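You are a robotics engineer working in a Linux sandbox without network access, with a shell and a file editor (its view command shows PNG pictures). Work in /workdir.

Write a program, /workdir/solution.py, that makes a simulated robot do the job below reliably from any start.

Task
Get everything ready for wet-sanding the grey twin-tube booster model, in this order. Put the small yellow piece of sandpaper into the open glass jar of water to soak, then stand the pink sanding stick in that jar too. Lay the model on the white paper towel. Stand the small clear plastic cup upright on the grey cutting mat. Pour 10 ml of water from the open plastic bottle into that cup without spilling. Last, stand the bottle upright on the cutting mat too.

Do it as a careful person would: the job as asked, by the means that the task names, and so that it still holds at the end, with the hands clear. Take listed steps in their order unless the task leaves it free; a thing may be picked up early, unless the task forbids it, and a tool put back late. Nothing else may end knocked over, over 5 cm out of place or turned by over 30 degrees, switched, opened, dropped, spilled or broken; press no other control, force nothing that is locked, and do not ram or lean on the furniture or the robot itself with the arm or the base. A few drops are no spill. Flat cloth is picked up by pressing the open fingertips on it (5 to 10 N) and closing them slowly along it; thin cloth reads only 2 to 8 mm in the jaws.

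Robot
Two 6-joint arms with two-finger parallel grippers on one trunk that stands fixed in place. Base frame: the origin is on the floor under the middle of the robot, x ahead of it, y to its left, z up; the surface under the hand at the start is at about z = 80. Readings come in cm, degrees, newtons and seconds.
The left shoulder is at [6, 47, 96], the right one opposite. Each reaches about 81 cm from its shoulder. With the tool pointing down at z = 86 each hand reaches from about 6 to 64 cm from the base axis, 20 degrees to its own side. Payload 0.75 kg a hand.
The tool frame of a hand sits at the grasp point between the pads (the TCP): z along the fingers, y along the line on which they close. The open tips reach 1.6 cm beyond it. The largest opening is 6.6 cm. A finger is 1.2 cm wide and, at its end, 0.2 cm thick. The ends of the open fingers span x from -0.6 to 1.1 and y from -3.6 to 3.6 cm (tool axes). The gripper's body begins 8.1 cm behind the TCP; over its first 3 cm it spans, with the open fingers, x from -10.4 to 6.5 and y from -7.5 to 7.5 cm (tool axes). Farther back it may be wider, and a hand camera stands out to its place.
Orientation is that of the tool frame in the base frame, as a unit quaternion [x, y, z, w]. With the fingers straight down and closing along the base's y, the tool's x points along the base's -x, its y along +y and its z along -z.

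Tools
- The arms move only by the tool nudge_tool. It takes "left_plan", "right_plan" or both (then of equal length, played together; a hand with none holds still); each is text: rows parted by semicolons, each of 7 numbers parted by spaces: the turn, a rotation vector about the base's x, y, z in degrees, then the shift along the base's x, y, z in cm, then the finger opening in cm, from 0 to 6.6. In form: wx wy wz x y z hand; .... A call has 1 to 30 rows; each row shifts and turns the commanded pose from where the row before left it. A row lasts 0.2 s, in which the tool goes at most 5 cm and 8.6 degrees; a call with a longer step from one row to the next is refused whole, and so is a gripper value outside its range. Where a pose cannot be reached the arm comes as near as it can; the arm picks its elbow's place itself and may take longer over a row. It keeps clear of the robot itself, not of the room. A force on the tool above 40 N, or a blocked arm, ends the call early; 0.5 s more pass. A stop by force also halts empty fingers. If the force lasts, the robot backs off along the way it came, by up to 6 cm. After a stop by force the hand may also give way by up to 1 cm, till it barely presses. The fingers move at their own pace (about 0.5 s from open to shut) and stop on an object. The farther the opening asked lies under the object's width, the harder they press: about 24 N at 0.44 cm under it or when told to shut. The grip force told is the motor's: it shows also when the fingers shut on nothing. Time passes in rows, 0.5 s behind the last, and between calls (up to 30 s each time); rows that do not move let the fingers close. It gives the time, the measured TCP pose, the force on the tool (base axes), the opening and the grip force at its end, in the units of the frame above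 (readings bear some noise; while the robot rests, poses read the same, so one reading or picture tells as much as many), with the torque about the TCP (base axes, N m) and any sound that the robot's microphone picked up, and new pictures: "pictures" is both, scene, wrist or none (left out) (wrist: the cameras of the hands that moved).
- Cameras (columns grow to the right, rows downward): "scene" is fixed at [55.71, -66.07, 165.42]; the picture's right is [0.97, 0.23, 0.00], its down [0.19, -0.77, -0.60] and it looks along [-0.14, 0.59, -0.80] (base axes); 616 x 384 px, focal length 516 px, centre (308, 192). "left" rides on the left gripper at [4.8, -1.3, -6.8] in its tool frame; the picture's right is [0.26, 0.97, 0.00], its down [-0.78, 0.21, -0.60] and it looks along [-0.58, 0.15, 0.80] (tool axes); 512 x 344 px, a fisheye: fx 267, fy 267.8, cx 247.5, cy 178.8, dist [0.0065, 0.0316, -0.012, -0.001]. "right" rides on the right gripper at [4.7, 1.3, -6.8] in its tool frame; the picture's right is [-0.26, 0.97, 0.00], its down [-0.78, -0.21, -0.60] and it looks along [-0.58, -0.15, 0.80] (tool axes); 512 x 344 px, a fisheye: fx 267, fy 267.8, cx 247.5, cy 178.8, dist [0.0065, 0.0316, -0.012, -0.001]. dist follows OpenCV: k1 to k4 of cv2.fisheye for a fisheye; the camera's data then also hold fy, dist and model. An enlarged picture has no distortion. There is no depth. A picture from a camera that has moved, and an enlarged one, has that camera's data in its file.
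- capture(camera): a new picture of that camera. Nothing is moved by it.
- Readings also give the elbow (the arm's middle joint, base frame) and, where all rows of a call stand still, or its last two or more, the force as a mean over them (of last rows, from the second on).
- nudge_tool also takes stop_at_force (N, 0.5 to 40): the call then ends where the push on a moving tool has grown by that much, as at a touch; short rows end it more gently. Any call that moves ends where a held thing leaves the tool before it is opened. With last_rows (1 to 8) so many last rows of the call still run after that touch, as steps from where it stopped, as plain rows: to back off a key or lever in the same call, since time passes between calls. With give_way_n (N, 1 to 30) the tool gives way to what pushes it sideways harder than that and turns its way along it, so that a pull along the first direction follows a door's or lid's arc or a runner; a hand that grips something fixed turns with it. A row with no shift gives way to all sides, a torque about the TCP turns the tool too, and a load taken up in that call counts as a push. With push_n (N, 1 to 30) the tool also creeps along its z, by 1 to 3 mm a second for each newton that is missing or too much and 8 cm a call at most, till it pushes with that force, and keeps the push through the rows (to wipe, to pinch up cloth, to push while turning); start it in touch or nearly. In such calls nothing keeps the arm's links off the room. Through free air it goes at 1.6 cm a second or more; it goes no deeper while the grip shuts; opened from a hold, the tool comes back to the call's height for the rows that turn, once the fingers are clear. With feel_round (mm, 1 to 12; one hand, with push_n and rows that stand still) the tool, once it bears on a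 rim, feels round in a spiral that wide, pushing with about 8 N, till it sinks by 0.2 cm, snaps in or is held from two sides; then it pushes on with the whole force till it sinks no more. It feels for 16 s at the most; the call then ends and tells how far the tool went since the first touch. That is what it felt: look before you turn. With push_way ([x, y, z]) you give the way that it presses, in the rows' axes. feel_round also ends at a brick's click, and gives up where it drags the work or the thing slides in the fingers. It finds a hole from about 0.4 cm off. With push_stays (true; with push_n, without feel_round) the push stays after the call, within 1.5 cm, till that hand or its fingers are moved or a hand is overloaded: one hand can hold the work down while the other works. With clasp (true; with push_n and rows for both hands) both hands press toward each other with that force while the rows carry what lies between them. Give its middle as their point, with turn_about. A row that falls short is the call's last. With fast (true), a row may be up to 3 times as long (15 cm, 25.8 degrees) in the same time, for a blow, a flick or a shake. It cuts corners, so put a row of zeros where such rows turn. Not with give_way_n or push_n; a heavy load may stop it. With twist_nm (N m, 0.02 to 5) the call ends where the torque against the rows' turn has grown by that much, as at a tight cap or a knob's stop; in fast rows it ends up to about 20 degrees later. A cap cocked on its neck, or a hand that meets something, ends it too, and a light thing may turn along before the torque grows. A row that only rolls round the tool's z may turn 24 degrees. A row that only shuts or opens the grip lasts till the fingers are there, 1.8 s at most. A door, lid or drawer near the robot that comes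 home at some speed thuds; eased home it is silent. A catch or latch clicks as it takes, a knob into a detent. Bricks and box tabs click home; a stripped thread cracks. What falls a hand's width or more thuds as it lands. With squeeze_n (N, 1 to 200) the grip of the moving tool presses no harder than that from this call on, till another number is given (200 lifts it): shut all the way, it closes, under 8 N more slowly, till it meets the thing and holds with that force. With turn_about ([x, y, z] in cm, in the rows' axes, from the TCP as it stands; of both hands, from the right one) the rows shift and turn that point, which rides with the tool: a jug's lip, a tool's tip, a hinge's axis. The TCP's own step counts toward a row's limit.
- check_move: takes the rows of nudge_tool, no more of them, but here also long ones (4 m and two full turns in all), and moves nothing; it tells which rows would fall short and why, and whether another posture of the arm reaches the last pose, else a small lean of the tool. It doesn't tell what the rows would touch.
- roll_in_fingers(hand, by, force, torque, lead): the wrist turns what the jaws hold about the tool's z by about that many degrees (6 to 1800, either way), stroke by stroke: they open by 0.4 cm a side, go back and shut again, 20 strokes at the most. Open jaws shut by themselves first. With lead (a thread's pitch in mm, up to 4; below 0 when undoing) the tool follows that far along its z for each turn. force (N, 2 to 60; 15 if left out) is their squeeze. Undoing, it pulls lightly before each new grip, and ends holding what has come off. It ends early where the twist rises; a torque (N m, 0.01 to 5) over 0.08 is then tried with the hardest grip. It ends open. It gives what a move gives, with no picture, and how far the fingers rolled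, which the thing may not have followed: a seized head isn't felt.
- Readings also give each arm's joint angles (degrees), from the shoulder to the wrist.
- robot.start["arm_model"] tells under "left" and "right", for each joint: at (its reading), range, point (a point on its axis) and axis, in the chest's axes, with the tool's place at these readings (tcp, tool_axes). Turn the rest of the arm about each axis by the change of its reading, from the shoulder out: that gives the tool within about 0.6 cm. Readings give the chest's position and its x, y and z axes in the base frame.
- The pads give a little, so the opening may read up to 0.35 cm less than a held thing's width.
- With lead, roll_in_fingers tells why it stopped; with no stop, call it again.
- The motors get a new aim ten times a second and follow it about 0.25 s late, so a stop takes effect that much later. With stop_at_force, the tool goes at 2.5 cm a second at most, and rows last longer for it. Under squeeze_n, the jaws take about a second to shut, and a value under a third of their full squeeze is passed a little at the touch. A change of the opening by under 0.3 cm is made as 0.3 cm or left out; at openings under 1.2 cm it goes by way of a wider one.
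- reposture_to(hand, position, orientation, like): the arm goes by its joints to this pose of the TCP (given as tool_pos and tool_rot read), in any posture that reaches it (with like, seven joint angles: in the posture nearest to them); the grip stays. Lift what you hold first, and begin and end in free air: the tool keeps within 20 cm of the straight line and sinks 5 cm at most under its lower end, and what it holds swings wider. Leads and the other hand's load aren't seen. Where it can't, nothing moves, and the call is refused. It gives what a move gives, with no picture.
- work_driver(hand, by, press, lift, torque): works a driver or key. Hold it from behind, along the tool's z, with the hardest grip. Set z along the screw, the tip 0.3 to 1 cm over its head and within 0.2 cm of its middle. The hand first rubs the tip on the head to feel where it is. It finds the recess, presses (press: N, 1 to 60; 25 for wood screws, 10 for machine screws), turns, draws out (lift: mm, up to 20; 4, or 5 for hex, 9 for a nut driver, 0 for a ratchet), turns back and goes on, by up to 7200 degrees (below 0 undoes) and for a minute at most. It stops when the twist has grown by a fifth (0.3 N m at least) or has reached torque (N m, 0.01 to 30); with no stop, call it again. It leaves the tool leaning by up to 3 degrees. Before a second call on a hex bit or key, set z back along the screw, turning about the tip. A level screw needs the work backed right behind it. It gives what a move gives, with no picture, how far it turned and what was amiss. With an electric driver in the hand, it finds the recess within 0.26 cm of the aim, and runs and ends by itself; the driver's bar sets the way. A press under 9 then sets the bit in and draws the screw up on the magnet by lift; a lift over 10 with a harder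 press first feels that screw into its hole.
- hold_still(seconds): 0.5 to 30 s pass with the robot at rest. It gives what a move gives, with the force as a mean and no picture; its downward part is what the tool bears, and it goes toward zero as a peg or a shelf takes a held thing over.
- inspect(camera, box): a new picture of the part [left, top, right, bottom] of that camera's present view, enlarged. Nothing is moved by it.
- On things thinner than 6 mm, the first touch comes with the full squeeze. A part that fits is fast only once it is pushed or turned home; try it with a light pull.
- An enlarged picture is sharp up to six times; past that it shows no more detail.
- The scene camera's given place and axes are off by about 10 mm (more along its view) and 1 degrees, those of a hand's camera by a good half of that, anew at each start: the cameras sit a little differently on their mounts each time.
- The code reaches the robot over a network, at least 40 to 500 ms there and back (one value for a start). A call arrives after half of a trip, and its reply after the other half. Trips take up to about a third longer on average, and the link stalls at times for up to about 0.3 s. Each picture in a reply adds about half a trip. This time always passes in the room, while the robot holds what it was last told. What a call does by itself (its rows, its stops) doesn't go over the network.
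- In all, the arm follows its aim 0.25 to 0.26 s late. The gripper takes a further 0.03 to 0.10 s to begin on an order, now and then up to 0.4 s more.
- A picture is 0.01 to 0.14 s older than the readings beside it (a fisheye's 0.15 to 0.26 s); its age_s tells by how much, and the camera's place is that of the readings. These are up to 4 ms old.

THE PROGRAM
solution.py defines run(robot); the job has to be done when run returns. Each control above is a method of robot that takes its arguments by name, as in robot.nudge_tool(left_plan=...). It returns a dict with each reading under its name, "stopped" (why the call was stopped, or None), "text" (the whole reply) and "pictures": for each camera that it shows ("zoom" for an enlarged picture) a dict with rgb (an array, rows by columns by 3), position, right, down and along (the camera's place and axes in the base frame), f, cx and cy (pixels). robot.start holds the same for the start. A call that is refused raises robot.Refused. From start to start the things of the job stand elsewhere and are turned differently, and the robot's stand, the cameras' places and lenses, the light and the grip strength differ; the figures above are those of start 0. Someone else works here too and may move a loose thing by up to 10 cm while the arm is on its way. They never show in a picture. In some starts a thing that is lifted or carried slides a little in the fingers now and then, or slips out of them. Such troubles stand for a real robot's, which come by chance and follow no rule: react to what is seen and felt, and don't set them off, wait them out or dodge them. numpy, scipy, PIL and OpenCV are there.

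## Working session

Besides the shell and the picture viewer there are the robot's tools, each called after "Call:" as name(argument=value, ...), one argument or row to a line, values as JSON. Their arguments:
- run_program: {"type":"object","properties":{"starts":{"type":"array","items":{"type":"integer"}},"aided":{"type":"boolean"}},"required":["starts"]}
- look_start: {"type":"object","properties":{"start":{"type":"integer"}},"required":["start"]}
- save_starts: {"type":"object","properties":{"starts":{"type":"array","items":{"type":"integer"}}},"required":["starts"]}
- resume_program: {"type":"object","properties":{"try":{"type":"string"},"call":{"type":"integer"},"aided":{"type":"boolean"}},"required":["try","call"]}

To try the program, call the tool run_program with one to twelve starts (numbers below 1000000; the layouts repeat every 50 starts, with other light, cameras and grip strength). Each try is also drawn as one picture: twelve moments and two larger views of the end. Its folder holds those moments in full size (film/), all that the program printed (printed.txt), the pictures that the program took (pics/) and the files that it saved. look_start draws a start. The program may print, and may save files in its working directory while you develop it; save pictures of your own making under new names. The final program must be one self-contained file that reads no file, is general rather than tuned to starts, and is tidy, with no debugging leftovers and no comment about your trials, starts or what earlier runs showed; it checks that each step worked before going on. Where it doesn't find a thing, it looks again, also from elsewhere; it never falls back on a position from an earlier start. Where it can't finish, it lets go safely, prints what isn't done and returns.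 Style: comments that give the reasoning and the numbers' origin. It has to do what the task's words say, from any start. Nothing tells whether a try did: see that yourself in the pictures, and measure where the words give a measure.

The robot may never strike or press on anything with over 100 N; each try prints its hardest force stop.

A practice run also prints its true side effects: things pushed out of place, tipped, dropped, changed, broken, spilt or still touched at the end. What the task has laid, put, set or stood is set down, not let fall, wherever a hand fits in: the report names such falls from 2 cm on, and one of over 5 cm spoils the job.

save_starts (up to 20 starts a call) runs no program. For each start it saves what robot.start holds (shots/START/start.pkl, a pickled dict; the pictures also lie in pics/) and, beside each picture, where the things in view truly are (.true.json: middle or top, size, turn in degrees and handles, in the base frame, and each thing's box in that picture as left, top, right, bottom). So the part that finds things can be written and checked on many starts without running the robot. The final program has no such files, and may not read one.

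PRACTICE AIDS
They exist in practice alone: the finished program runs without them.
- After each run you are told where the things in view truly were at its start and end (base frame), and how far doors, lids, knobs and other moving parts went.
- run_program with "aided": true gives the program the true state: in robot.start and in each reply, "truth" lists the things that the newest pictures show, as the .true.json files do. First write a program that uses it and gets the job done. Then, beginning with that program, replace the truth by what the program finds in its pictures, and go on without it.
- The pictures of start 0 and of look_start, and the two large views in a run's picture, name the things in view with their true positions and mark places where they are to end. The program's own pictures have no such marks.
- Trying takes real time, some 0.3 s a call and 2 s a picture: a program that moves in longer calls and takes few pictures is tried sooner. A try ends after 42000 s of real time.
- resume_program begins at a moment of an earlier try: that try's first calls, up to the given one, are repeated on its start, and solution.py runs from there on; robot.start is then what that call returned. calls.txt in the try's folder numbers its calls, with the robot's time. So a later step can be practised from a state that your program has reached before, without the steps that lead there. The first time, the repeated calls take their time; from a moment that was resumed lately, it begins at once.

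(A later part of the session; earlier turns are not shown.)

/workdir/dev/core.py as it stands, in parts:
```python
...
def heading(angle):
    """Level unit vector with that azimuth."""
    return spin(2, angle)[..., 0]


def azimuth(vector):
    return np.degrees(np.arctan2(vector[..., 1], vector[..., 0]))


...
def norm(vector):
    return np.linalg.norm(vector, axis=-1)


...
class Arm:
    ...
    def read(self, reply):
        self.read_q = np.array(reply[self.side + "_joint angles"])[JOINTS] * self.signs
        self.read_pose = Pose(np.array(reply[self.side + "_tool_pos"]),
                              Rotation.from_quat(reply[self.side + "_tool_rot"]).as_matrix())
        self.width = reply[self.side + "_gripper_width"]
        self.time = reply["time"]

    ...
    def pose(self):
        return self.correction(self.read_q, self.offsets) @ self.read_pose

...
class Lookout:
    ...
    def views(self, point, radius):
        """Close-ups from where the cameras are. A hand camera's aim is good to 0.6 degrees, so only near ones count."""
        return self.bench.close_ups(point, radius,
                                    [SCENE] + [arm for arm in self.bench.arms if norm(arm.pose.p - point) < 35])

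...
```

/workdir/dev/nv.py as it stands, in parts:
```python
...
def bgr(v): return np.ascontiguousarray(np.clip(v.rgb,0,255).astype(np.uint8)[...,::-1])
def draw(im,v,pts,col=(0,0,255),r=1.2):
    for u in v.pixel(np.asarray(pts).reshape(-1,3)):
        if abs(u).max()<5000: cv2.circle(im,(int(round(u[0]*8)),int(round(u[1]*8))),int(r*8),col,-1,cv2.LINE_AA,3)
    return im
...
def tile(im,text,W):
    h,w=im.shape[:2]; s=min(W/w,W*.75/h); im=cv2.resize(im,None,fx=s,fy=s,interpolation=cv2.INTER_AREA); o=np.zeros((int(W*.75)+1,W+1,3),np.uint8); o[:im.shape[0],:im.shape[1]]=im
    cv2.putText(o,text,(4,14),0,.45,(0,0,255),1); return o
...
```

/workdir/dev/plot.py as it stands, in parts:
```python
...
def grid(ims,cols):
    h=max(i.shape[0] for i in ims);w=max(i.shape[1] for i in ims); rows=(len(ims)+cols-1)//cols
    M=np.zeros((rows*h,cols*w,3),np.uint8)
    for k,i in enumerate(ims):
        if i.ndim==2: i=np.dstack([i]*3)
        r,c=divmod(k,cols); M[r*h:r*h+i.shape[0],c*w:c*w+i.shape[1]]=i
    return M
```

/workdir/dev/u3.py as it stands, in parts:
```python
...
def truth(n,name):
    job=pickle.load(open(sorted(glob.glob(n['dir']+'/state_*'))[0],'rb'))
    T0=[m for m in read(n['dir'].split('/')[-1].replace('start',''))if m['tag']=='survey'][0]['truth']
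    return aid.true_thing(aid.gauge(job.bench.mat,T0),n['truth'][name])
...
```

View /workdir/dev/m.png

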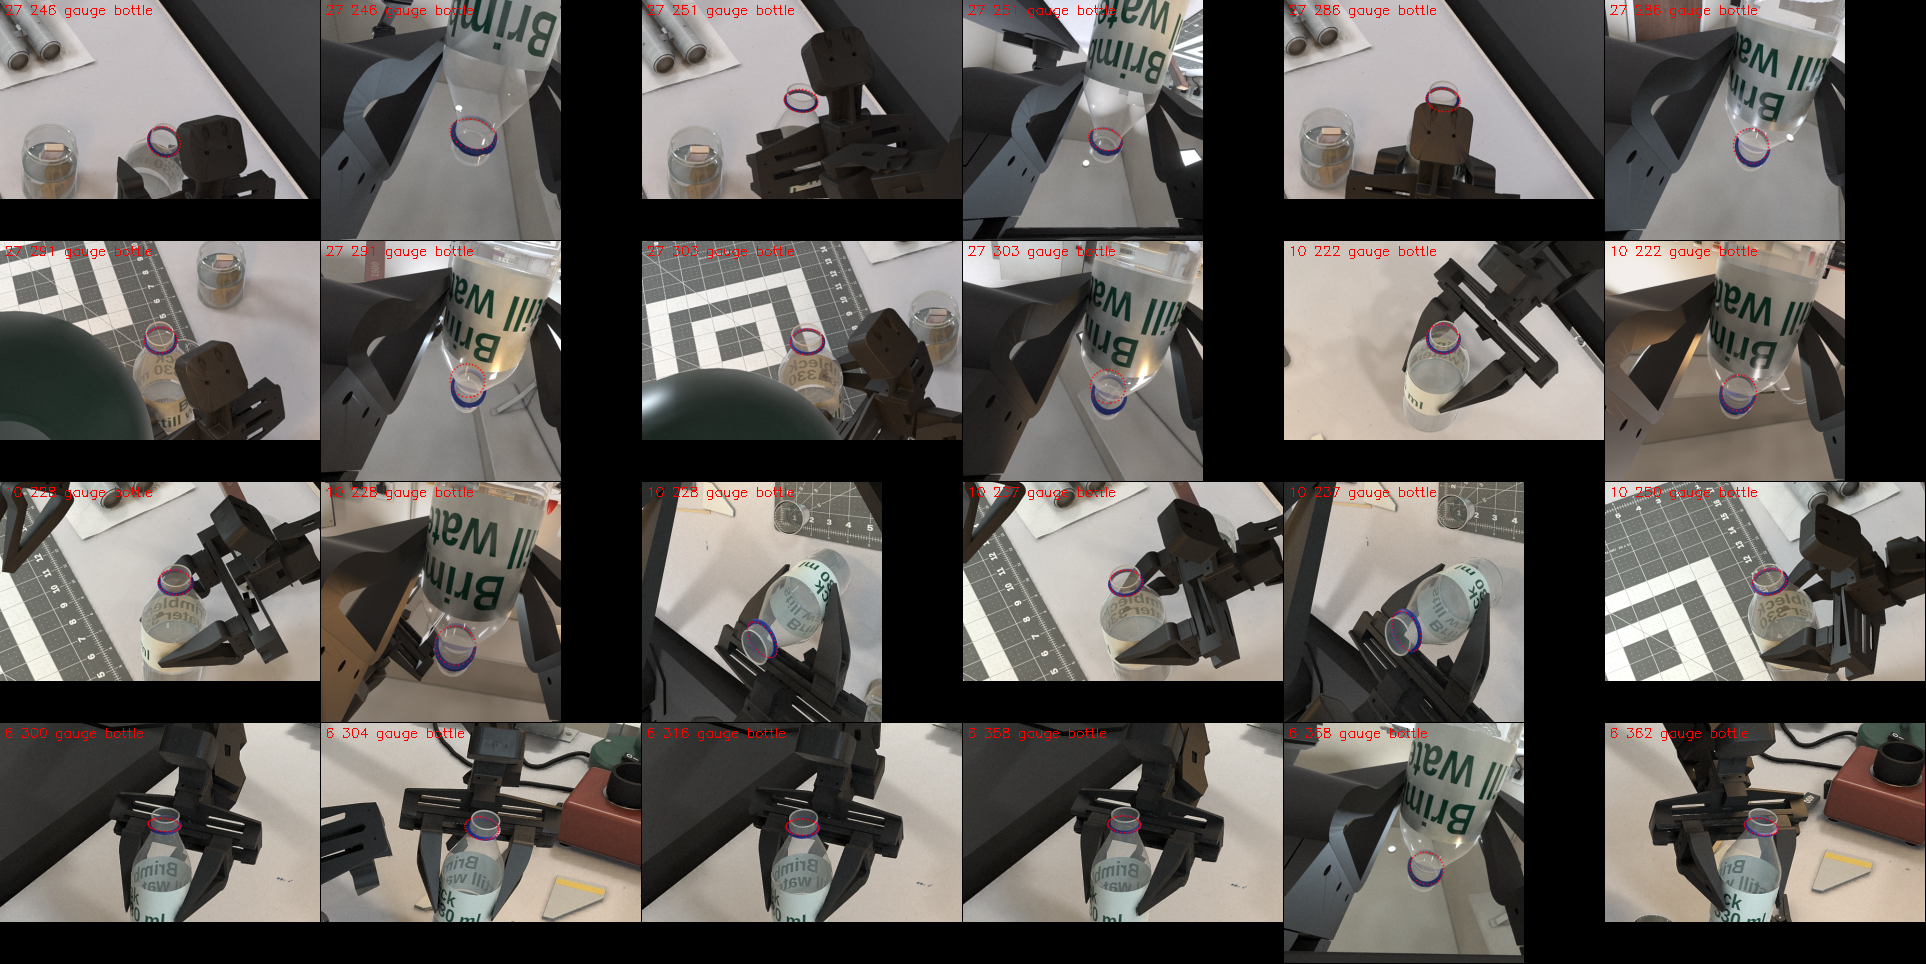

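```bash
cd /workdir/dev; cat > u10.py <<'E'
from u3 import *
ims=[]
for s in (1,2,4,5,6,8,10,11,27):
    N=[n for n in read('021_%d'%s) if n['tag']=='gauge' and n['name']=='bottle']
    for n in N[:2]:
        t=truth(n,'water bottle')
        for v in views(n):
            if norm(v.pose.p-t.middle)<12:
                im=bgr(v); a=azimuth(v.pose.p-t.pose.p)
                for z in (5,9.8,15.2): draw(im,v,t.pose.p+heading(a+np.arange(-60,61,10))*(3.1 if z<12 else 1.5)+z*UP,r=2)
                ims.append(tile(im,'%d %d tilt %s'%(s,n['call'],n['truth']['water bottle']['tilt']),420)[:,:330])
print(len(ims)); cv2.imwrite('m.png',grid(ims,6))
E
python3 u10.py
```

```text
15
```

View /workdir/dev/m.png

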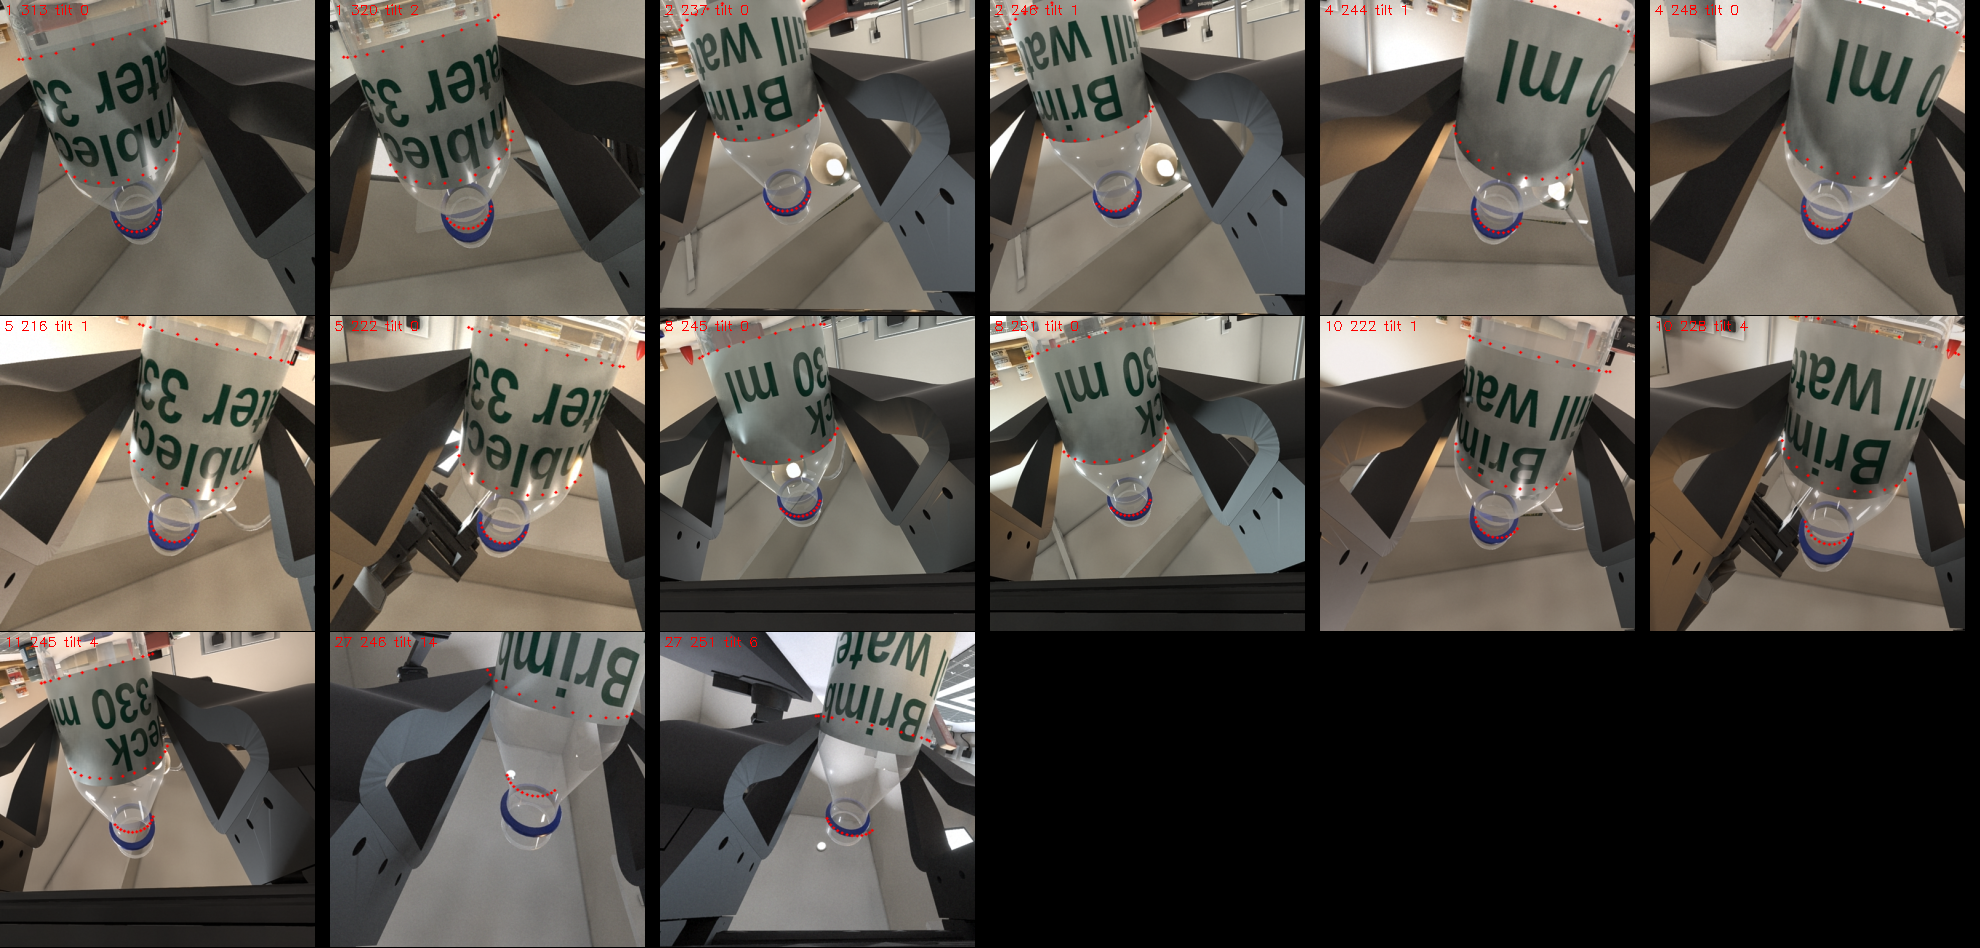

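```bash
cd /workdir; ls; wc -l src/*.py; ls dev; nproc
```

```text
dev
pics
runs
shots
solution.py
src
start0
  231 src/a_head.py
  122 src/b_mat.py
  254 src/c_arm.py
  133 src/d_sight.py
  157 src/e_things.py
  219 src/f_bench.py
  232 src/g_plan.py
  197 src/h_look.py
  135 src/i_pour.py
  263 src/j_job.py
 1943 total
__pycache__
aid.py
base.py
build.py
carve.py
core.py
cups.pkl
design.py
fr.py
fr2.pkl
fr2.py
fr3.py
grip.py
gripviews.pkl
harness.py
kin.py
lay2.py
lay3.py
layouts.py
m.png
m1.png
m2.png
mat.py
matfits.pkl
models.pkl
mont.py
nv.py
off.py
old
ortho.py
p1.py
p2.py
p3.py
plot.py
prof.py
q1.py
q2.py
q3.py
q4.py
q5.py
q6.py
rec.py
sv.py
t1.py
t2.py
t3.py
t3a.txt
t3b.txt
t4.py
t5.py
t6.py
t7.py
u1.py
u10.py
u2.py
u3.py
u4.py
u5.py
u6.py
u7.py
u8.py
u9.py
views.py
2
```

```bash
cd /workdir; cat src/a_head.py src/b_mat.py
```

```text
"""Get the bench ready for wet-sanding the booster model.

Units are cm, degrees and seconds, in the robot's base frame.
"""
import itertools
from dataclasses import dataclass, replace
from functools import partial

import cv2
import numpy as np
from scipy.ndimage import map_coordinates
from scipy.optimize import least_squares
from scipy.spatial import cKDTree
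from scipy.spatial.transform import Rotation


def note(tag, **data):
    pass


class Trouble(Exception):
    """A step did not work out; the message says what was seen or felt."""


# ---------------------------------------------------------------- geometry

X, Y, UP = np.eye(3)
DOWNWARD = np.diag([-1.0, 1.0, -1.0])  # tool axes with the fingers straight down
TABLE = 80.0                           # given height of the bench
MAT_TOP = TABLE + 0.2


def turn(vector):
    """Rotation matrix (or stack of them) from a rotation vector in degrees."""
    return Rotation.from_rotvec(np.asarray(vector, float), degrees=True).as_matrix()


def turn_vector(matrix):
    return Rotation.from_matrix(matrix).as_rotvec(degrees=True)


def spin(axis, angle):
    """Rotation about coordinate axis 0, 1 or 2; the angle may be an array."""
    a = np.radians(angle)
    i, j = (axis + 1) % 3, (axis + 2) % 3
    matrix = np.zeros(np.shape(a) + (3, 3))
    matrix[..., axis, axis] = 1
    matrix[..., i, i] = matrix[..., j, j] = np.cos(a)
    matrix[..., j, i] = np.sin(a)
    matrix[..., i, j] = -np.sin(a)
    return matrix


def heading(angle):
    """Level unit vector with that azimuth."""
    return spin(2, angle)[..., 0]


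def azimuth(vector):
    return np.degrees(np.arctan2(vector[..., 1], vector[..., 0]))


def wrap(angle, period=360):
    return (angle + period / 2) % period - period / 2


def norm(vector):
    return np.linalg.norm(vector, axis=-1)


def unit(vector):
    return vector / (norm(vector)[..., None] + 1e-12)


def at_height(point, z):
    return np.array([point[0], point[1], z], float)


def leaning(toward, lean, roll=0.0):
    """Tool axes with the fingers leaning from the vertical toward an azimuth."""
    return spin(2, toward) @ spin(1, -np.asarray(lean, float)) @ DOWNWARD @ spin(2, roll)


def circle(radius, z, count=48):
    return heading(np.arange(count) * 360 / count) * radius + UP * z


def combinations(*choices):
    """One array per choice, together running through all their combinations."""
    return np.array(list(itertools.product(*choices)), float).T


@dataclass
class Pose:
    """A frame, or a stack of frames: origin p and axes R (as columns)."""
    p: np.ndarray
    R: np.ndarray

    def __matmul__(self, other):
        return Pose(self.p + (self.R @ other.p[..., None])[..., 0], self.R @ other.R)

    def __getitem__(self, index):
        return Pose(self.p[index], self.R[index])

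    def inverse(self):
        back = np.swapaxes(self.R, -1, -2)
        return Pose(-(back @ self.p[..., None])[..., 0], back)

    def place(self, points):
        """Points given in this frame, in the base frame."""
        return points @ np.swapaxes(self.R, -1, -2) + self.p[..., None, :]

    def shifted(self, shift):
        return Pose(self.p + shift, self.R)

    def backed(self, distance):
        """Drawn back along the fingers."""
        return Pose(self.p - self.R[..., 2] * distance, self.R)

    def toward(self, goal, step=1.0, angle_step=3.0):
        """Poses along the straight line to the goal, both ends included."""
        angle = turn_vector(goal.R @ self.R.T)
        count = int(max(norm(goal.p - self.p) / step, norm(angle) / angle_step)) + 2
        share = np.linspace(0, 1, count)[:, None]
        return Pose(self.p + share * (goal.p - self.p), turn(share * angle) @ self.R)


def small_pose(six):
    """Pose from a rotation vector and a shift."""
    return Pose(np.array(six[3:6], float), turn(six[:3]))


def flat_pose(x, y, z, yaw=0.0):
    x, y, z, yaw = np.broadcast_arrays(x, y, z, yaw)
    return Pose(np.stack([x, y, z], -1).astype(float), spin(2, yaw))


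# ---------------------------------------------------------------- pictures

@dataclass
class View:
    """A picture with its lens and the camera's pose (x right, y down, z along)."""
    rgb: np.ndarray
    pose: Pose
    focal: np.ndarray
    centre: np.ndarray
    fisheye: np.ndarray = None

    @classmethod
    def of(cls, picture):
        axes = np.stack([picture[k] for k in ("right", "down", "along")], 1)
        pose = Pose(np.array(picture["position"], float), Rotation.from_matrix(axes).as_matrix())
        focal = np.array([picture["f"], picture.get("fy", picture["f"])])
        return cls(picture["rgb"].astype(np.float32), pose, focal,
                   np.array([picture["cx"], picture["cy"]]),
                   picture["dist"] if picture.get("model") == "fisheye" else None)

    @property
    def grey(self):
        return cv2.cvtColor(self.rgb, cv2.COLOR_RGB2GRAY)

    def pixel(self, points):
        return self.project((points - self.pose.p) @ self.pose.R)

    def project(self, local):
        across, depth = local[..., :2], local[..., 2:]
        if self.fisheye is None:
            return across / np.maximum(depth, 1e-3) * self.focal + self.centre
        radius = norm(across)[..., None] + 1e-9
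        angle = np.minimum(np.arctan2(radius, depth), 1.6)
        bent = angle * np.polyval([*self.fisheye[::-1], 1], angle ** 2)
        return across / radius * bent * self.focal + self.centre

    def inside(self, pixels, border=3):
        size = np.array(self.rgb.shape[1::-1])
        return ((pixels >= border) & (pixels < size - 1 - border)).all(-1)

    def sample(self, image, points):
        """The image at a 2-d array of 3-d points; 0 outside the picture."""
        pixels = np.clip(self.pixel(points), -9, 9999).astype(np.float32)
        return cv2.remap(image, pixels[..., 0], pixels[..., 1], cv2.INTER_LINEAR)

    def silhouette(self, points):
        """The pixels that a convex body with these points covers."""
        mask = np.zeros(self.rgb.shape[:2], np.uint8)
        if ((points - self.pose.p) @ self.pose.R[:, 2] > 1).all():
            cv2.fillConvexPoly(mask, cv2.convexHull(self.pixel(points).round().astype(np.int32)), 1)
        return mask > 0

    def without(self, things):
        """The picture with these things blanked out."""
        rgb = self.rgb.copy()
        for thing in things:
            rgb[self.silhouette(thing.points)] = np.nan
        return replace(self, rgb=rgb)


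def plane_grid(half_x, half_y, cell):
    """Points of a level grid round the origin, indexed [x, y]."""
    xs, ys = (np.arange(-round(h / cell), round(h / cell) + 1) * cell for h in (half_x, half_y))
    return np.stack(np.meshgrid(xs, ys, [0.0], indexing="ij"), -1)[:, :, 0]


def blur(image, sigma):
    return cv2.GaussianBlur(image, (0, 0), sigma)


def peak(values):
    """Fractional index and height of each row's largest inner value."""
    j = values[:, 1:-1].argmax(1) + 1
    before, top, after = (values[np.arange(len(j)), j + k] for k in (-1, 0, 1))
    return j + np.clip((before - after) / np.minimum(2 * (before - 2 * top + after), -1e-6), -0.5, 0.5), top


def crossings(view, points, normals, tangents):
    """For points on outlines: pixel, direction across the outline there, pixels per cm that way."""
    pixels = view.pixel(points)
    along = unit(view.pixel(points + 0.02 * tangents) - pixels)
    across = along[:, ::-1] * [1, -1]
    scale = ((view.pixel(points + 0.02 * normals) - pixels) * across).sum(1) / 0.02
    return pixels, across * np.where(scale < 0, -1, 1)[:, None], np.abs(scale)


def profiles(image, pixels, across, offsets, width=1.5):
    """The image across each outline point at these pixel offsets, averaged a little along it."""
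    spots = pixels[:, None] + offsets[..., None] * across[:, None]
    along = (across[:, ::-1] * [1, -1])[:, None]
    return sum(map_coordinates(image, np.moveaxis(spots + k * along, -1, 0)[::-1], order=1, mode="nearest")
               for k in (-width, 0, width)) / 3


# ---------------------------------------------------------------- the mat as a ruler

INCH = 2.54
MAT_HALF = np.array([16.55, 24.2])  # the "18 x 12" mat with its margins, measured
FINGER_GREY = 45                    # the robot is darker than this, the mat is lighter


def mat_marks():
    """Points on the mat's print, their normals (toward the lighter side) and which are thin lines.

    The print is an inch grid with concentric squares of 2, 4, 6 and 8 inches in the middle.
    """
    marks = []
    for normal in (X, -X, Y, -Y):
        along = np.cross(UP, normal)
        for half, sign in ((1, 1), (2, -1), (3, 1), (4, -1)):
            marks += [((normal * half + along * t) * INCH, normal * sign, 0)
                      for t in np.arange(0.25 - half, half, 0.5)]
        reach, length = abs(normal[:2] @ MAT_HALF), abs(along[:2] @ MAT_HALF) - 1.6
        marks += [(normal * reach + along * t, normal, 0) for t in np.arange(-length, length, 1.5)]
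    for normal, along, lines, length in ((X, Y, 5, 8), (Y, X, 8, 5)):
        marks += [((normal * i + along * t) * INCH, normal, 1) for i in range(-lines, lines + 1)
                  for t in np.arange(0.25 - length, length, 0.5) if max(abs(i), abs(t)) > 4.1]
    points, normals, thin = map(np.array, zip(*marks))
    return points, normals, thin.astype(bool)


MAT_POINTS, MAT_NORMALS, MAT_THIN = mat_marks()


def mat_is_light(points):
    """Where the squares' print, or the bench round the mat, is light."""
    ring = np.abs(points[..., :2]).max(-1) / INCH
    return ((ring < 4) & (ring % 2 > 1)) | (np.abs(points[..., :2]) > MAT_HALF).any(-1)


def match_mat(view, guess, reach, yaws):
    """The mat's rough pose in this view, by matching its light and dark areas."""
    cell = 0.5
    pattern = mat_is_light(plane_grid(18, 26, cell)).astype(np.float32)
    pattern -= blur(pattern, 6)
    grid, grey, found = plane_grid(18 + reach, 26 + reach, cell), view.grey, []
    for yaw in yaws:
        frame = guess @ flat_pose(0, 0, 0, yaw)
        top = view.sample(grey, grid @ frame.R.T + frame.p)
        seen = (top > FINGER_GREY + 10).astype(np.float32)
        top = (top - blur(top * seen, 6) / (blur(seen, 6) + 1e-3)) * seen
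        score = cv2.matchTemplate(top, pattern, cv2.TM_CCORR)
        i, j = np.unravel_index(score.argmax(), score.shape)
        found.append((score.max(), frame @ flat_pose(i * cell - reach, j * cell - reach, 0)))
    return max(found, key=lambda item: item[0])[1]


@dataclass
class MatSight:
    """Marks of the mat found in one picture."""
    view: View          # posed in the mat's frame
    points: np.ndarray
    pixels: np.ndarray
    across: np.ndarray
    share: float        # of the marks with an edge nearby, how many fit

    def misfit(self, camera):
        """Pixel distances from the marks, were the camera at this pose in the mat's frame."""
        return ((replace(self.view, pose=camera).pixel(self.points) - self.pixels) * self.across).sum(1)

    @property
    def good(self):
        return len(self.points) > 130 and self.share > 0.8


def sight_mat(view, mat, reaches=(1.5, 1.2, 1.0, 0.6, 0.4, 0.25, 0.2)):
    """Fit the camera's pose to the print, searching less and less far (cm) round each mark."""
    view, grey = replace(view, pose=mat.inverse() @ view.pose), view.grey
    for reach in reaches:
        pixels, across, scale = crossings(view, MAT_POINTS, MAT_NORMALS, np.cross(MAT_NORMALS, UP))
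        # The grid lines repeat each inch, so they only count once the search is shorter than half that.
        used = view.inside(pixels) & (~MAT_THIN | ((reach < 1.1) & (scale > 3)))
        span = np.maximum(reach * scale[used], 2.5)[:, None]
        offsets = np.linspace(-1, 1, 41) * span
        far_in, near_in, on, near_out, far_out = (
            profiles(grey, pixels[used], across[used], offsets + k) for k in (-2.2, -1.2, 0, 1.2, 2.2))
        line = (2 * on - far_in - far_out) * (np.abs(far_in - far_out) < 25)
        step = (near_out - near_in) * (np.minimum(near_in, far_in) > FINGER_GREY - 10)
        index, height = peak(np.where(MAT_THIN[used, None], line, step))
        found = pixels[used] + across[used] * (index[:, None] / 20 - 1) * span
        clear = height > 12
        sight = MatSight(view, MAT_POINTS[used][clear], found[clear], across[used][clear], 0.0)
        if clear.sum() < 30:
            return sight
        fit = least_squares(lambda x: sight.misfit(view.pose @ small_pose(x)), np.zeros(6), loss="cauchy",
                            f_scale=max(0.4, 0.15 * np.median(span)), max_nfev=15)
        view = replace(view, pose=view.pose @ small_pose(fit.x))
    fits = np.abs(fit.fun) < 0.7
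    return MatSight(view, sight.points[fits], sight.pixels[fits], sight.across[fits], fits.mean())


def seek_mat(view, mat):
    """As sight_mat, for a camera whose pose may be off by several centimetres and degrees."""
    level = unit(np.cross(mat.p - view.pose.p, UP))
    for nod in (0, -3, 3, -6, 6):
        nodded = replace(view, pose=Pose(view.pose.p, turn(nod * level) @ view.pose.R))
        sight = sight_mat(nodded, match_mat(nodded, mat, 10, range(-9, 10, 3)))
        if sight.good:
            break
    return sight


def find_mat(views):
    """The mat's pose, from whichever picture shows it best."""
    found = []
    for view in views:
        # Searched: any turn, within 30 cm of the middle of the arms' reach ahead.
        rough = match_mat(view, flat_pose(55, 0, MAT_TOP), 30, np.arange(-90, 90, 5))
        sight = sight_mat(view, rough)
        if sight.good:
            found.append((len(sight.points), rough))
    if not found:
        raise Trouble("the cutting mat is not to be seen")
    return max(found, key=lambda item: item[0])[1]
```

```bash
cd /workdir; cat src/c_arm.py
```

```text
# ---------------------------------------------------------------- one arm

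JOINTS = [0, 1, 3, 4, 5, 6]  # the third of the seven read joints is fixed
WIDE_OPEN = 6.6
TIP = 1.6  # the fingertips' reach beyond the TCP
# A finger's cross-sections, measured on pictures of the hand: tool z, the inner and the outer face
# from the pad's plane, least and greatest x.
FINGER = np.array([[-6, 0.5, 2.8, -3.2, 3.0], [-4, 0.5, 2.5, -2.2, 2.4], [-2, 0.1, 1.7, -1.4, 1.7],
                   [0, 0.0, 0.9, -0.5, 1.2], [TIP, 0.0, 0.2, 0.0, 0.8]])
# The boxes behind the fingers, likewise: the rail, the block on its side, the camera, the wrist.
HAND_BOXES = [[(-3.3, 3), (-7.5, 7.5), (-10.8, -7)], [(-11.2, -4), (-2.4, 2.4), (-13.7, -9.5)],
              [(4, 6.5), (-2.6, 2.6), (-9.3, -7)], [(-2.6, 2.6), (-2.6, 2.6), (-22, -11)]]
FOREARM_RADIUS = 3.5


def box_points(ranges, spacing=2.0):
    return combinations(*(np.linspace(a, b, int((b - a) / spacing) + 2) for a, b in ranges)).T


def finger_points(opening):
    heights = np.linspace(-6, TIP, 9)
    sections = np.array([np.interp(heights, FINGER[:, 0], column) for column in FINGER.T]).T
    return np.array([(x, side * (opening / 2 + y), z) for z, inner, outer, low, high in sections
                     for side in (-1, 1) for y in (inner, outer) for x in (low, (low + high) / 2, high)])


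HAND_POINTS = np.vstack([box_points(box) for box in HAND_BOXES])


class Arm:
    """Kinematics, calibration and motion of one arm.

    Joint angles here are the true ones (reading plus calibrated offset), with the left arm's mirrored
    signs undone: waist, shoulder, elbow, forearm roll, wrist bend, tool roll.
    """

    def __init__(self, robot, side):
        self.robot, self.side = robot, side
        model = robot.start["arm_model"][side]
        self.outward = 1 if side == "left" else -1
        self.signs = np.array([-self.outward, 1, 1, -self.outward, 1, -self.outward])
        shoulder, elbow, wrist = np.array(model["point"])[[1, 3, 5]]
        self.shoulder = shoulder + np.round(robot.start["chest position"], 1)
        self.lengths = norm(np.diff([shoulder, elbow, wrist, model["tcp"]], axis=0))
        self.crook = np.degrees(np.arccos(unit(elbow - shoulder)[2])) - model["at"][1]
        self.limits = np.array(model["range"])[JOINTS]
        self.offsets = np.zeros(6)  # true joint angles less their readings
        self.mount = np.zeros(6)    # the hand camera's true pose in its given one
        self.extra_lead = np.zeros((2, 6))  # learnt on the way, see leads()
        self.opening = WIDE_OPEN
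        self.held = None            # the thing in the fingers, posed in the tool frame
        self.read(robot.start)
        self.aim = self.q - self.offsets
        self.lens = View.of(robot.start["pictures"][side])
        self.camera = self.read_pose.inverse() @ self.lens.pose  # in the tool frame
        self.unhidden = np.ones(self.lens.rgb.shape[:2], np.uint8)  # the pixels that open fingers leave free
        fingers = finger_points(WIDE_OPEN)
        for finger in (fingers[fingers[:, 1] < 0], fingers[fingers[:, 1] > 0]):
            pixels = self.lens.pixel(self.read_pose.place(finger)).round().astype(np.int32)
            cv2.fillConvexPoly(self.unhidden, cv2.convexHull(pixels), 0)

    # -- kinematics

    def links(self, q):
        """Elbow, wrist and tool pose for joint angles (or a stack of them)."""
        waist = spin(2, q[..., 0])
        upper, fore = waist @ spin(1, q[..., 1] + self.crook), waist @ spin(1, q[..., 1] + q[..., 2])
        axes = fore @ spin(2, q[..., 3]) @ spin(1, q[..., 4]) @ spin(2, q[..., 5])
        elbow = self.shoulder + self.lengths[0] * upper[..., 2]
        wrist = elbow + self.lengths[1] * fore[..., 2]
        return elbow, wrist, Pose(wrist + self.lengths[2] * axes[..., 2], axes)

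    def tool(self, q):
        return self.links(q)[2]

    def solve(self, pose):
        """Joint angles for a tool pose (or a stack), elbow up and wrist bend positive; NaN out of reach."""
        upper, fore, hand = self.lengths
        wrist = pose.p - hand * pose.R[..., 2] - self.shoulder
        cosine = (norm(wrist) ** 2 - upper ** 2 - fore ** 2) / (2 * upper * fore)
        bend = np.arccos(np.where(np.abs(cosine) <= 1, cosine, np.nan))
        rise = (np.arctan2(norm(wrist[..., :2]), wrist[..., 2])
                - np.arctan2(fore * np.sin(bend), upper + fore * np.cos(bend)))
        waist, pitch, shoulder = azimuth(wrist), np.degrees(rise + bend), np.degrees(rise) - self.crook
        rest = np.swapaxes(spin(2, waist) @ spin(1, pitch), -1, -2) @ pose.R
        return np.stack([waist, shoulder, pitch - shoulder, azimuth(rest[..., 2]),
                         np.degrees(np.arccos(np.clip(rest[..., 2, 2], -1, 1))),
                         np.degrees(np.arctan2(rest[..., 2, 1], -rest[..., 2, 0]))], -1)

    def ease(self, q):
        """Degrees to the nearest joint limit, stretched elbow or straight wrist; below 0 is no use.

        Near the last two, small tool moves need big joint moves and friction reads as a large force.
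        """
        room = np.minimum(q - self.limits[:, 0], self.limits[:, 1] - q).min(-1) - 12
        return np.nan_to_num(np.minimum(room, np.minimum(q[..., 2] - self.crook - 26, q[..., 4] - 11)), nan=-99)

    def body(self, q):
        """Points on the hand behind the fingers and on the forearm's underside and flanks."""
        elbow, wrist, tool = self.links(q)
        spine = elbow[..., None, :] + np.linspace(0.2, 1, 9)[:, None] * (wrist - elbow)[..., None, :]
        aside = unit(np.cross(wrist - elbow, UP))[..., None, :]
        return np.concatenate([tool.place(HAND_POINTS)]
                              + [spine + FOREARM_RADIUS * way for way in (aside, -aside, -UP)], -2)

    def outline(self, q):
        """Points on hand, fingers, forearm and load, for one posture or a stack."""
        tool = self.tool(q)
        parts = [self.body(q), tool.place(finger_points(WIDE_OPEN))]
        return np.concatenate(parts + ([tool.place(self.held.points)] if self.held else []), -2)

    def sees(self, poses, points):
        """For each tool pose, the share of the points that its camera would show."""
        pixels = self.lens.project((poses @ self.camera).inverse().place(points))
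        return cv2.remap(self.unhidden, pixels.astype(np.float32), None, cv2.INTER_NEAREST).mean(1)

    # -- readings

    def read(self, reply):
        self.read_q = np.array(reply[self.side + "_joint angles"])[JOINTS] * self.signs
        self.read_pose = Pose(np.array(reply[self.side + "_tool_pos"]),
                              Rotation.from_quat(reply[self.side + "_tool_rot"]).as_matrix())
        self.width = reply[self.side + "_gripper_width"]
        self.time = reply["time"]

    def correction(self, read_q, offsets):
        """The rigid move from where the hand is read to where it truly is."""
        return self.tool(read_q + offsets) @ self.tool(read_q).inverse()

    @property
    def pose(self):
        return self.correction(self.read_q, self.offsets) @ self.read_pose

    @property
    def hold(self):
        """The tool's pose in the frame of the thing that it holds."""
        return self.held.pose.inverse()

    @property
    def load(self):
        """The held thing, posed in the base frame."""
        return self.held.at(self.pose @ self.held.pose)

    @property
    def q(self):
        """True joint angles. They are read to 0.1 degrees only; the finer tool position trims them."""
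        trim = np.linalg.lstsq(self.jacobian(self.read_q)[:3], self.read_pose.p - self.tool(self.read_q).p,
                               rcond=None)[0]
        return self.read_q + self.offsets + trim

    def jacobian(self, q):
        """Tool shift (cm) and turn (degrees) for one degree of each joint."""
        here, there = self.tool(q), self.tool(q + 0.01 * np.eye(6))
        return np.hstack([there.p - here.p, turn_vector(there.R @ here.R.T)]).T / 0.01

    def true_view(self, view, read_q=None):
        """A picture of the hand camera, posed as the calibration says."""
        correction = self.correction(self.read_q if read_q is None else read_q, self.offsets)
        return replace(view, pose=correction @ view.pose @ small_pose(self.mount))

    # -- motion

    def send(self, aims, **options):
        """Play these joint aims, one a row, as the tool steps that nudge_tool takes."""
        poses = self.tool(np.vstack([self.aim, aims]))
        rows = []
        for k in range(len(aims)):
            step = np.r_[turn_vector(poses.R[k + 1] @ poses.R[k].T), poses.p[k + 1] - poses.p[k]]
            parts = int(max(norm(step[:3]) / 8.4, norm(step[3:]) / 4.9)) + 1  # a row's limits
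            rows += [" ".join(f"{v:.4f}" for v in (*step / parts, self.opening))] * parts
        calls = -(-len(rows) // 30)
        for chunk in np.array_split(rows, calls):
            reply = self.robot.nudge_tool(**{self.side + "_plan": "; ".join(chunk)}, **options)
            self.read(reply)
            if reply["stopped"]:
                self.aim = self.q - self.offsets
                raise Trouble(f"the {self.side} arm was stopped: {reply['stopped']}")
        self.aim = aims[-1]
        return reply

    def leads(self, q):
        """How far the aim must lead each joint to move it down (first row) or up its scale.

        Measured over many moves. Friction grows with the load, so lifting the shoulder takes a lead in
        proportion to the hand's reach, while in lowering it friction and weight cancel.
        """
        _, wrist, tool = self.links(q)
        reach = norm(((wrist + tool.p) / 2 - self.shoulder)[:2])
        return self.extra_lead + [[-0.2, -0.053 * reach, -1.05, -0.25, -0.3, -0.25],
                                  [0.2, 0.0, 0.25, 0.25, 0.25, 0.25]]

    def follow(self, path, pace=1.0, free=True, **options):
        """Move along a path of joint angles, leading each joint by its dead band.

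        At pace 1 a row goes 3 cm or 6 degrees. In free air the miss at the end corrects the leads.
        """
        start, each = self.q, np.arange(6)
        path = np.vstack([start, path[1:]])
        shifts = norm(np.diff(self.tool(path).p, axis=0))
        clock = np.r_[0, np.cumsum(np.maximum(shifts / 3, np.abs(np.diff(path, axis=0)).max(1) / 6) + 1e-6)]
        # Set off and arrive gently, so that water does not slop and nothing overshoots.
        share = np.linspace(0, 1, int(1.4 * clock[-1] / pace) + 2)
        share -= 0.1 * np.sin(2 * np.pi * share)
        wanted = np.stack([np.interp(share * clock[-1], clock, joint) for joint in path.T], 1)
        lead, stuck, aims = self.aim - (start - self.offsets), start, []
        moved, rising = np.zeros(6, bool), np.zeros(6, int)
        for q in wanted[1:]:
            moves = np.abs(q - stuck) > 0.05
            moved, rising = moved | moves, np.where(moves, q > stuck, rising)
            stuck = np.where(moves, q, stuck)
            aims.append(q - self.offsets + np.where(moved, self.leads(q)[rising, each], lead))
        reply = self.send(np.array(aims), **options)
        if free:
            self.extra_lead[rising, each] += 0.5 * np.clip(wanted[-1] - self.q, -1.5, 1.5) * moved
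        return reply

    def line(self, goal, pace=1.0, **options):
        """Move the tool straight to a pose."""
        path = self.solve(self.pose.toward(goal))
        if np.isnan(path).any() or np.abs(np.diff(path, axis=0)).max() > 25:
            raise Trouble(f"the {self.side} arm cannot go straight on from here")
        return self.follow(path, pace, **options)

    def settle(self, goal, within=0.1, tries=6):
        """Trim the tool onto a pose that it is already near; the miss that remains is returned."""
        for _ in range(tries):
            if norm(goal.p - self.pose.p) < within and norm(turn_vector(goal.R @ self.pose.R.T)) < 12 * within:
                break
            self.line(goal)
        return norm(goal.p - self.pose.p)

    def grip(self, opening, rows=3, **options):
        self.opening = opening
        self.send(np.tile(self.aim, (rows, 1)), **options)
        return self.width

    def reposture(self, q):
        """Go to a posture by the joints. That also makes the commanded pose known exactly."""
        aim = q - self.offsets
        goal = self.tool(aim)
        like = np.zeros(7)
        like[JOINTS] = aim * self.signs
        self.read(self.robot.reposture_to(hand=self.side, position=goal.p.tolist(), like=like.tolist(),
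                                          orientation=Rotation.from_matrix(goal.R).as_quat().tolist()))
        self.aim = aim

    def rest(self, **options):
        """Let the arm come to rest, as a picture lags the readings."""
        return self.send(self.aim[None], **options)

    def picture(self):
        return View.of(self.rest(pictures="wrist")["pictures"][self.side])
```

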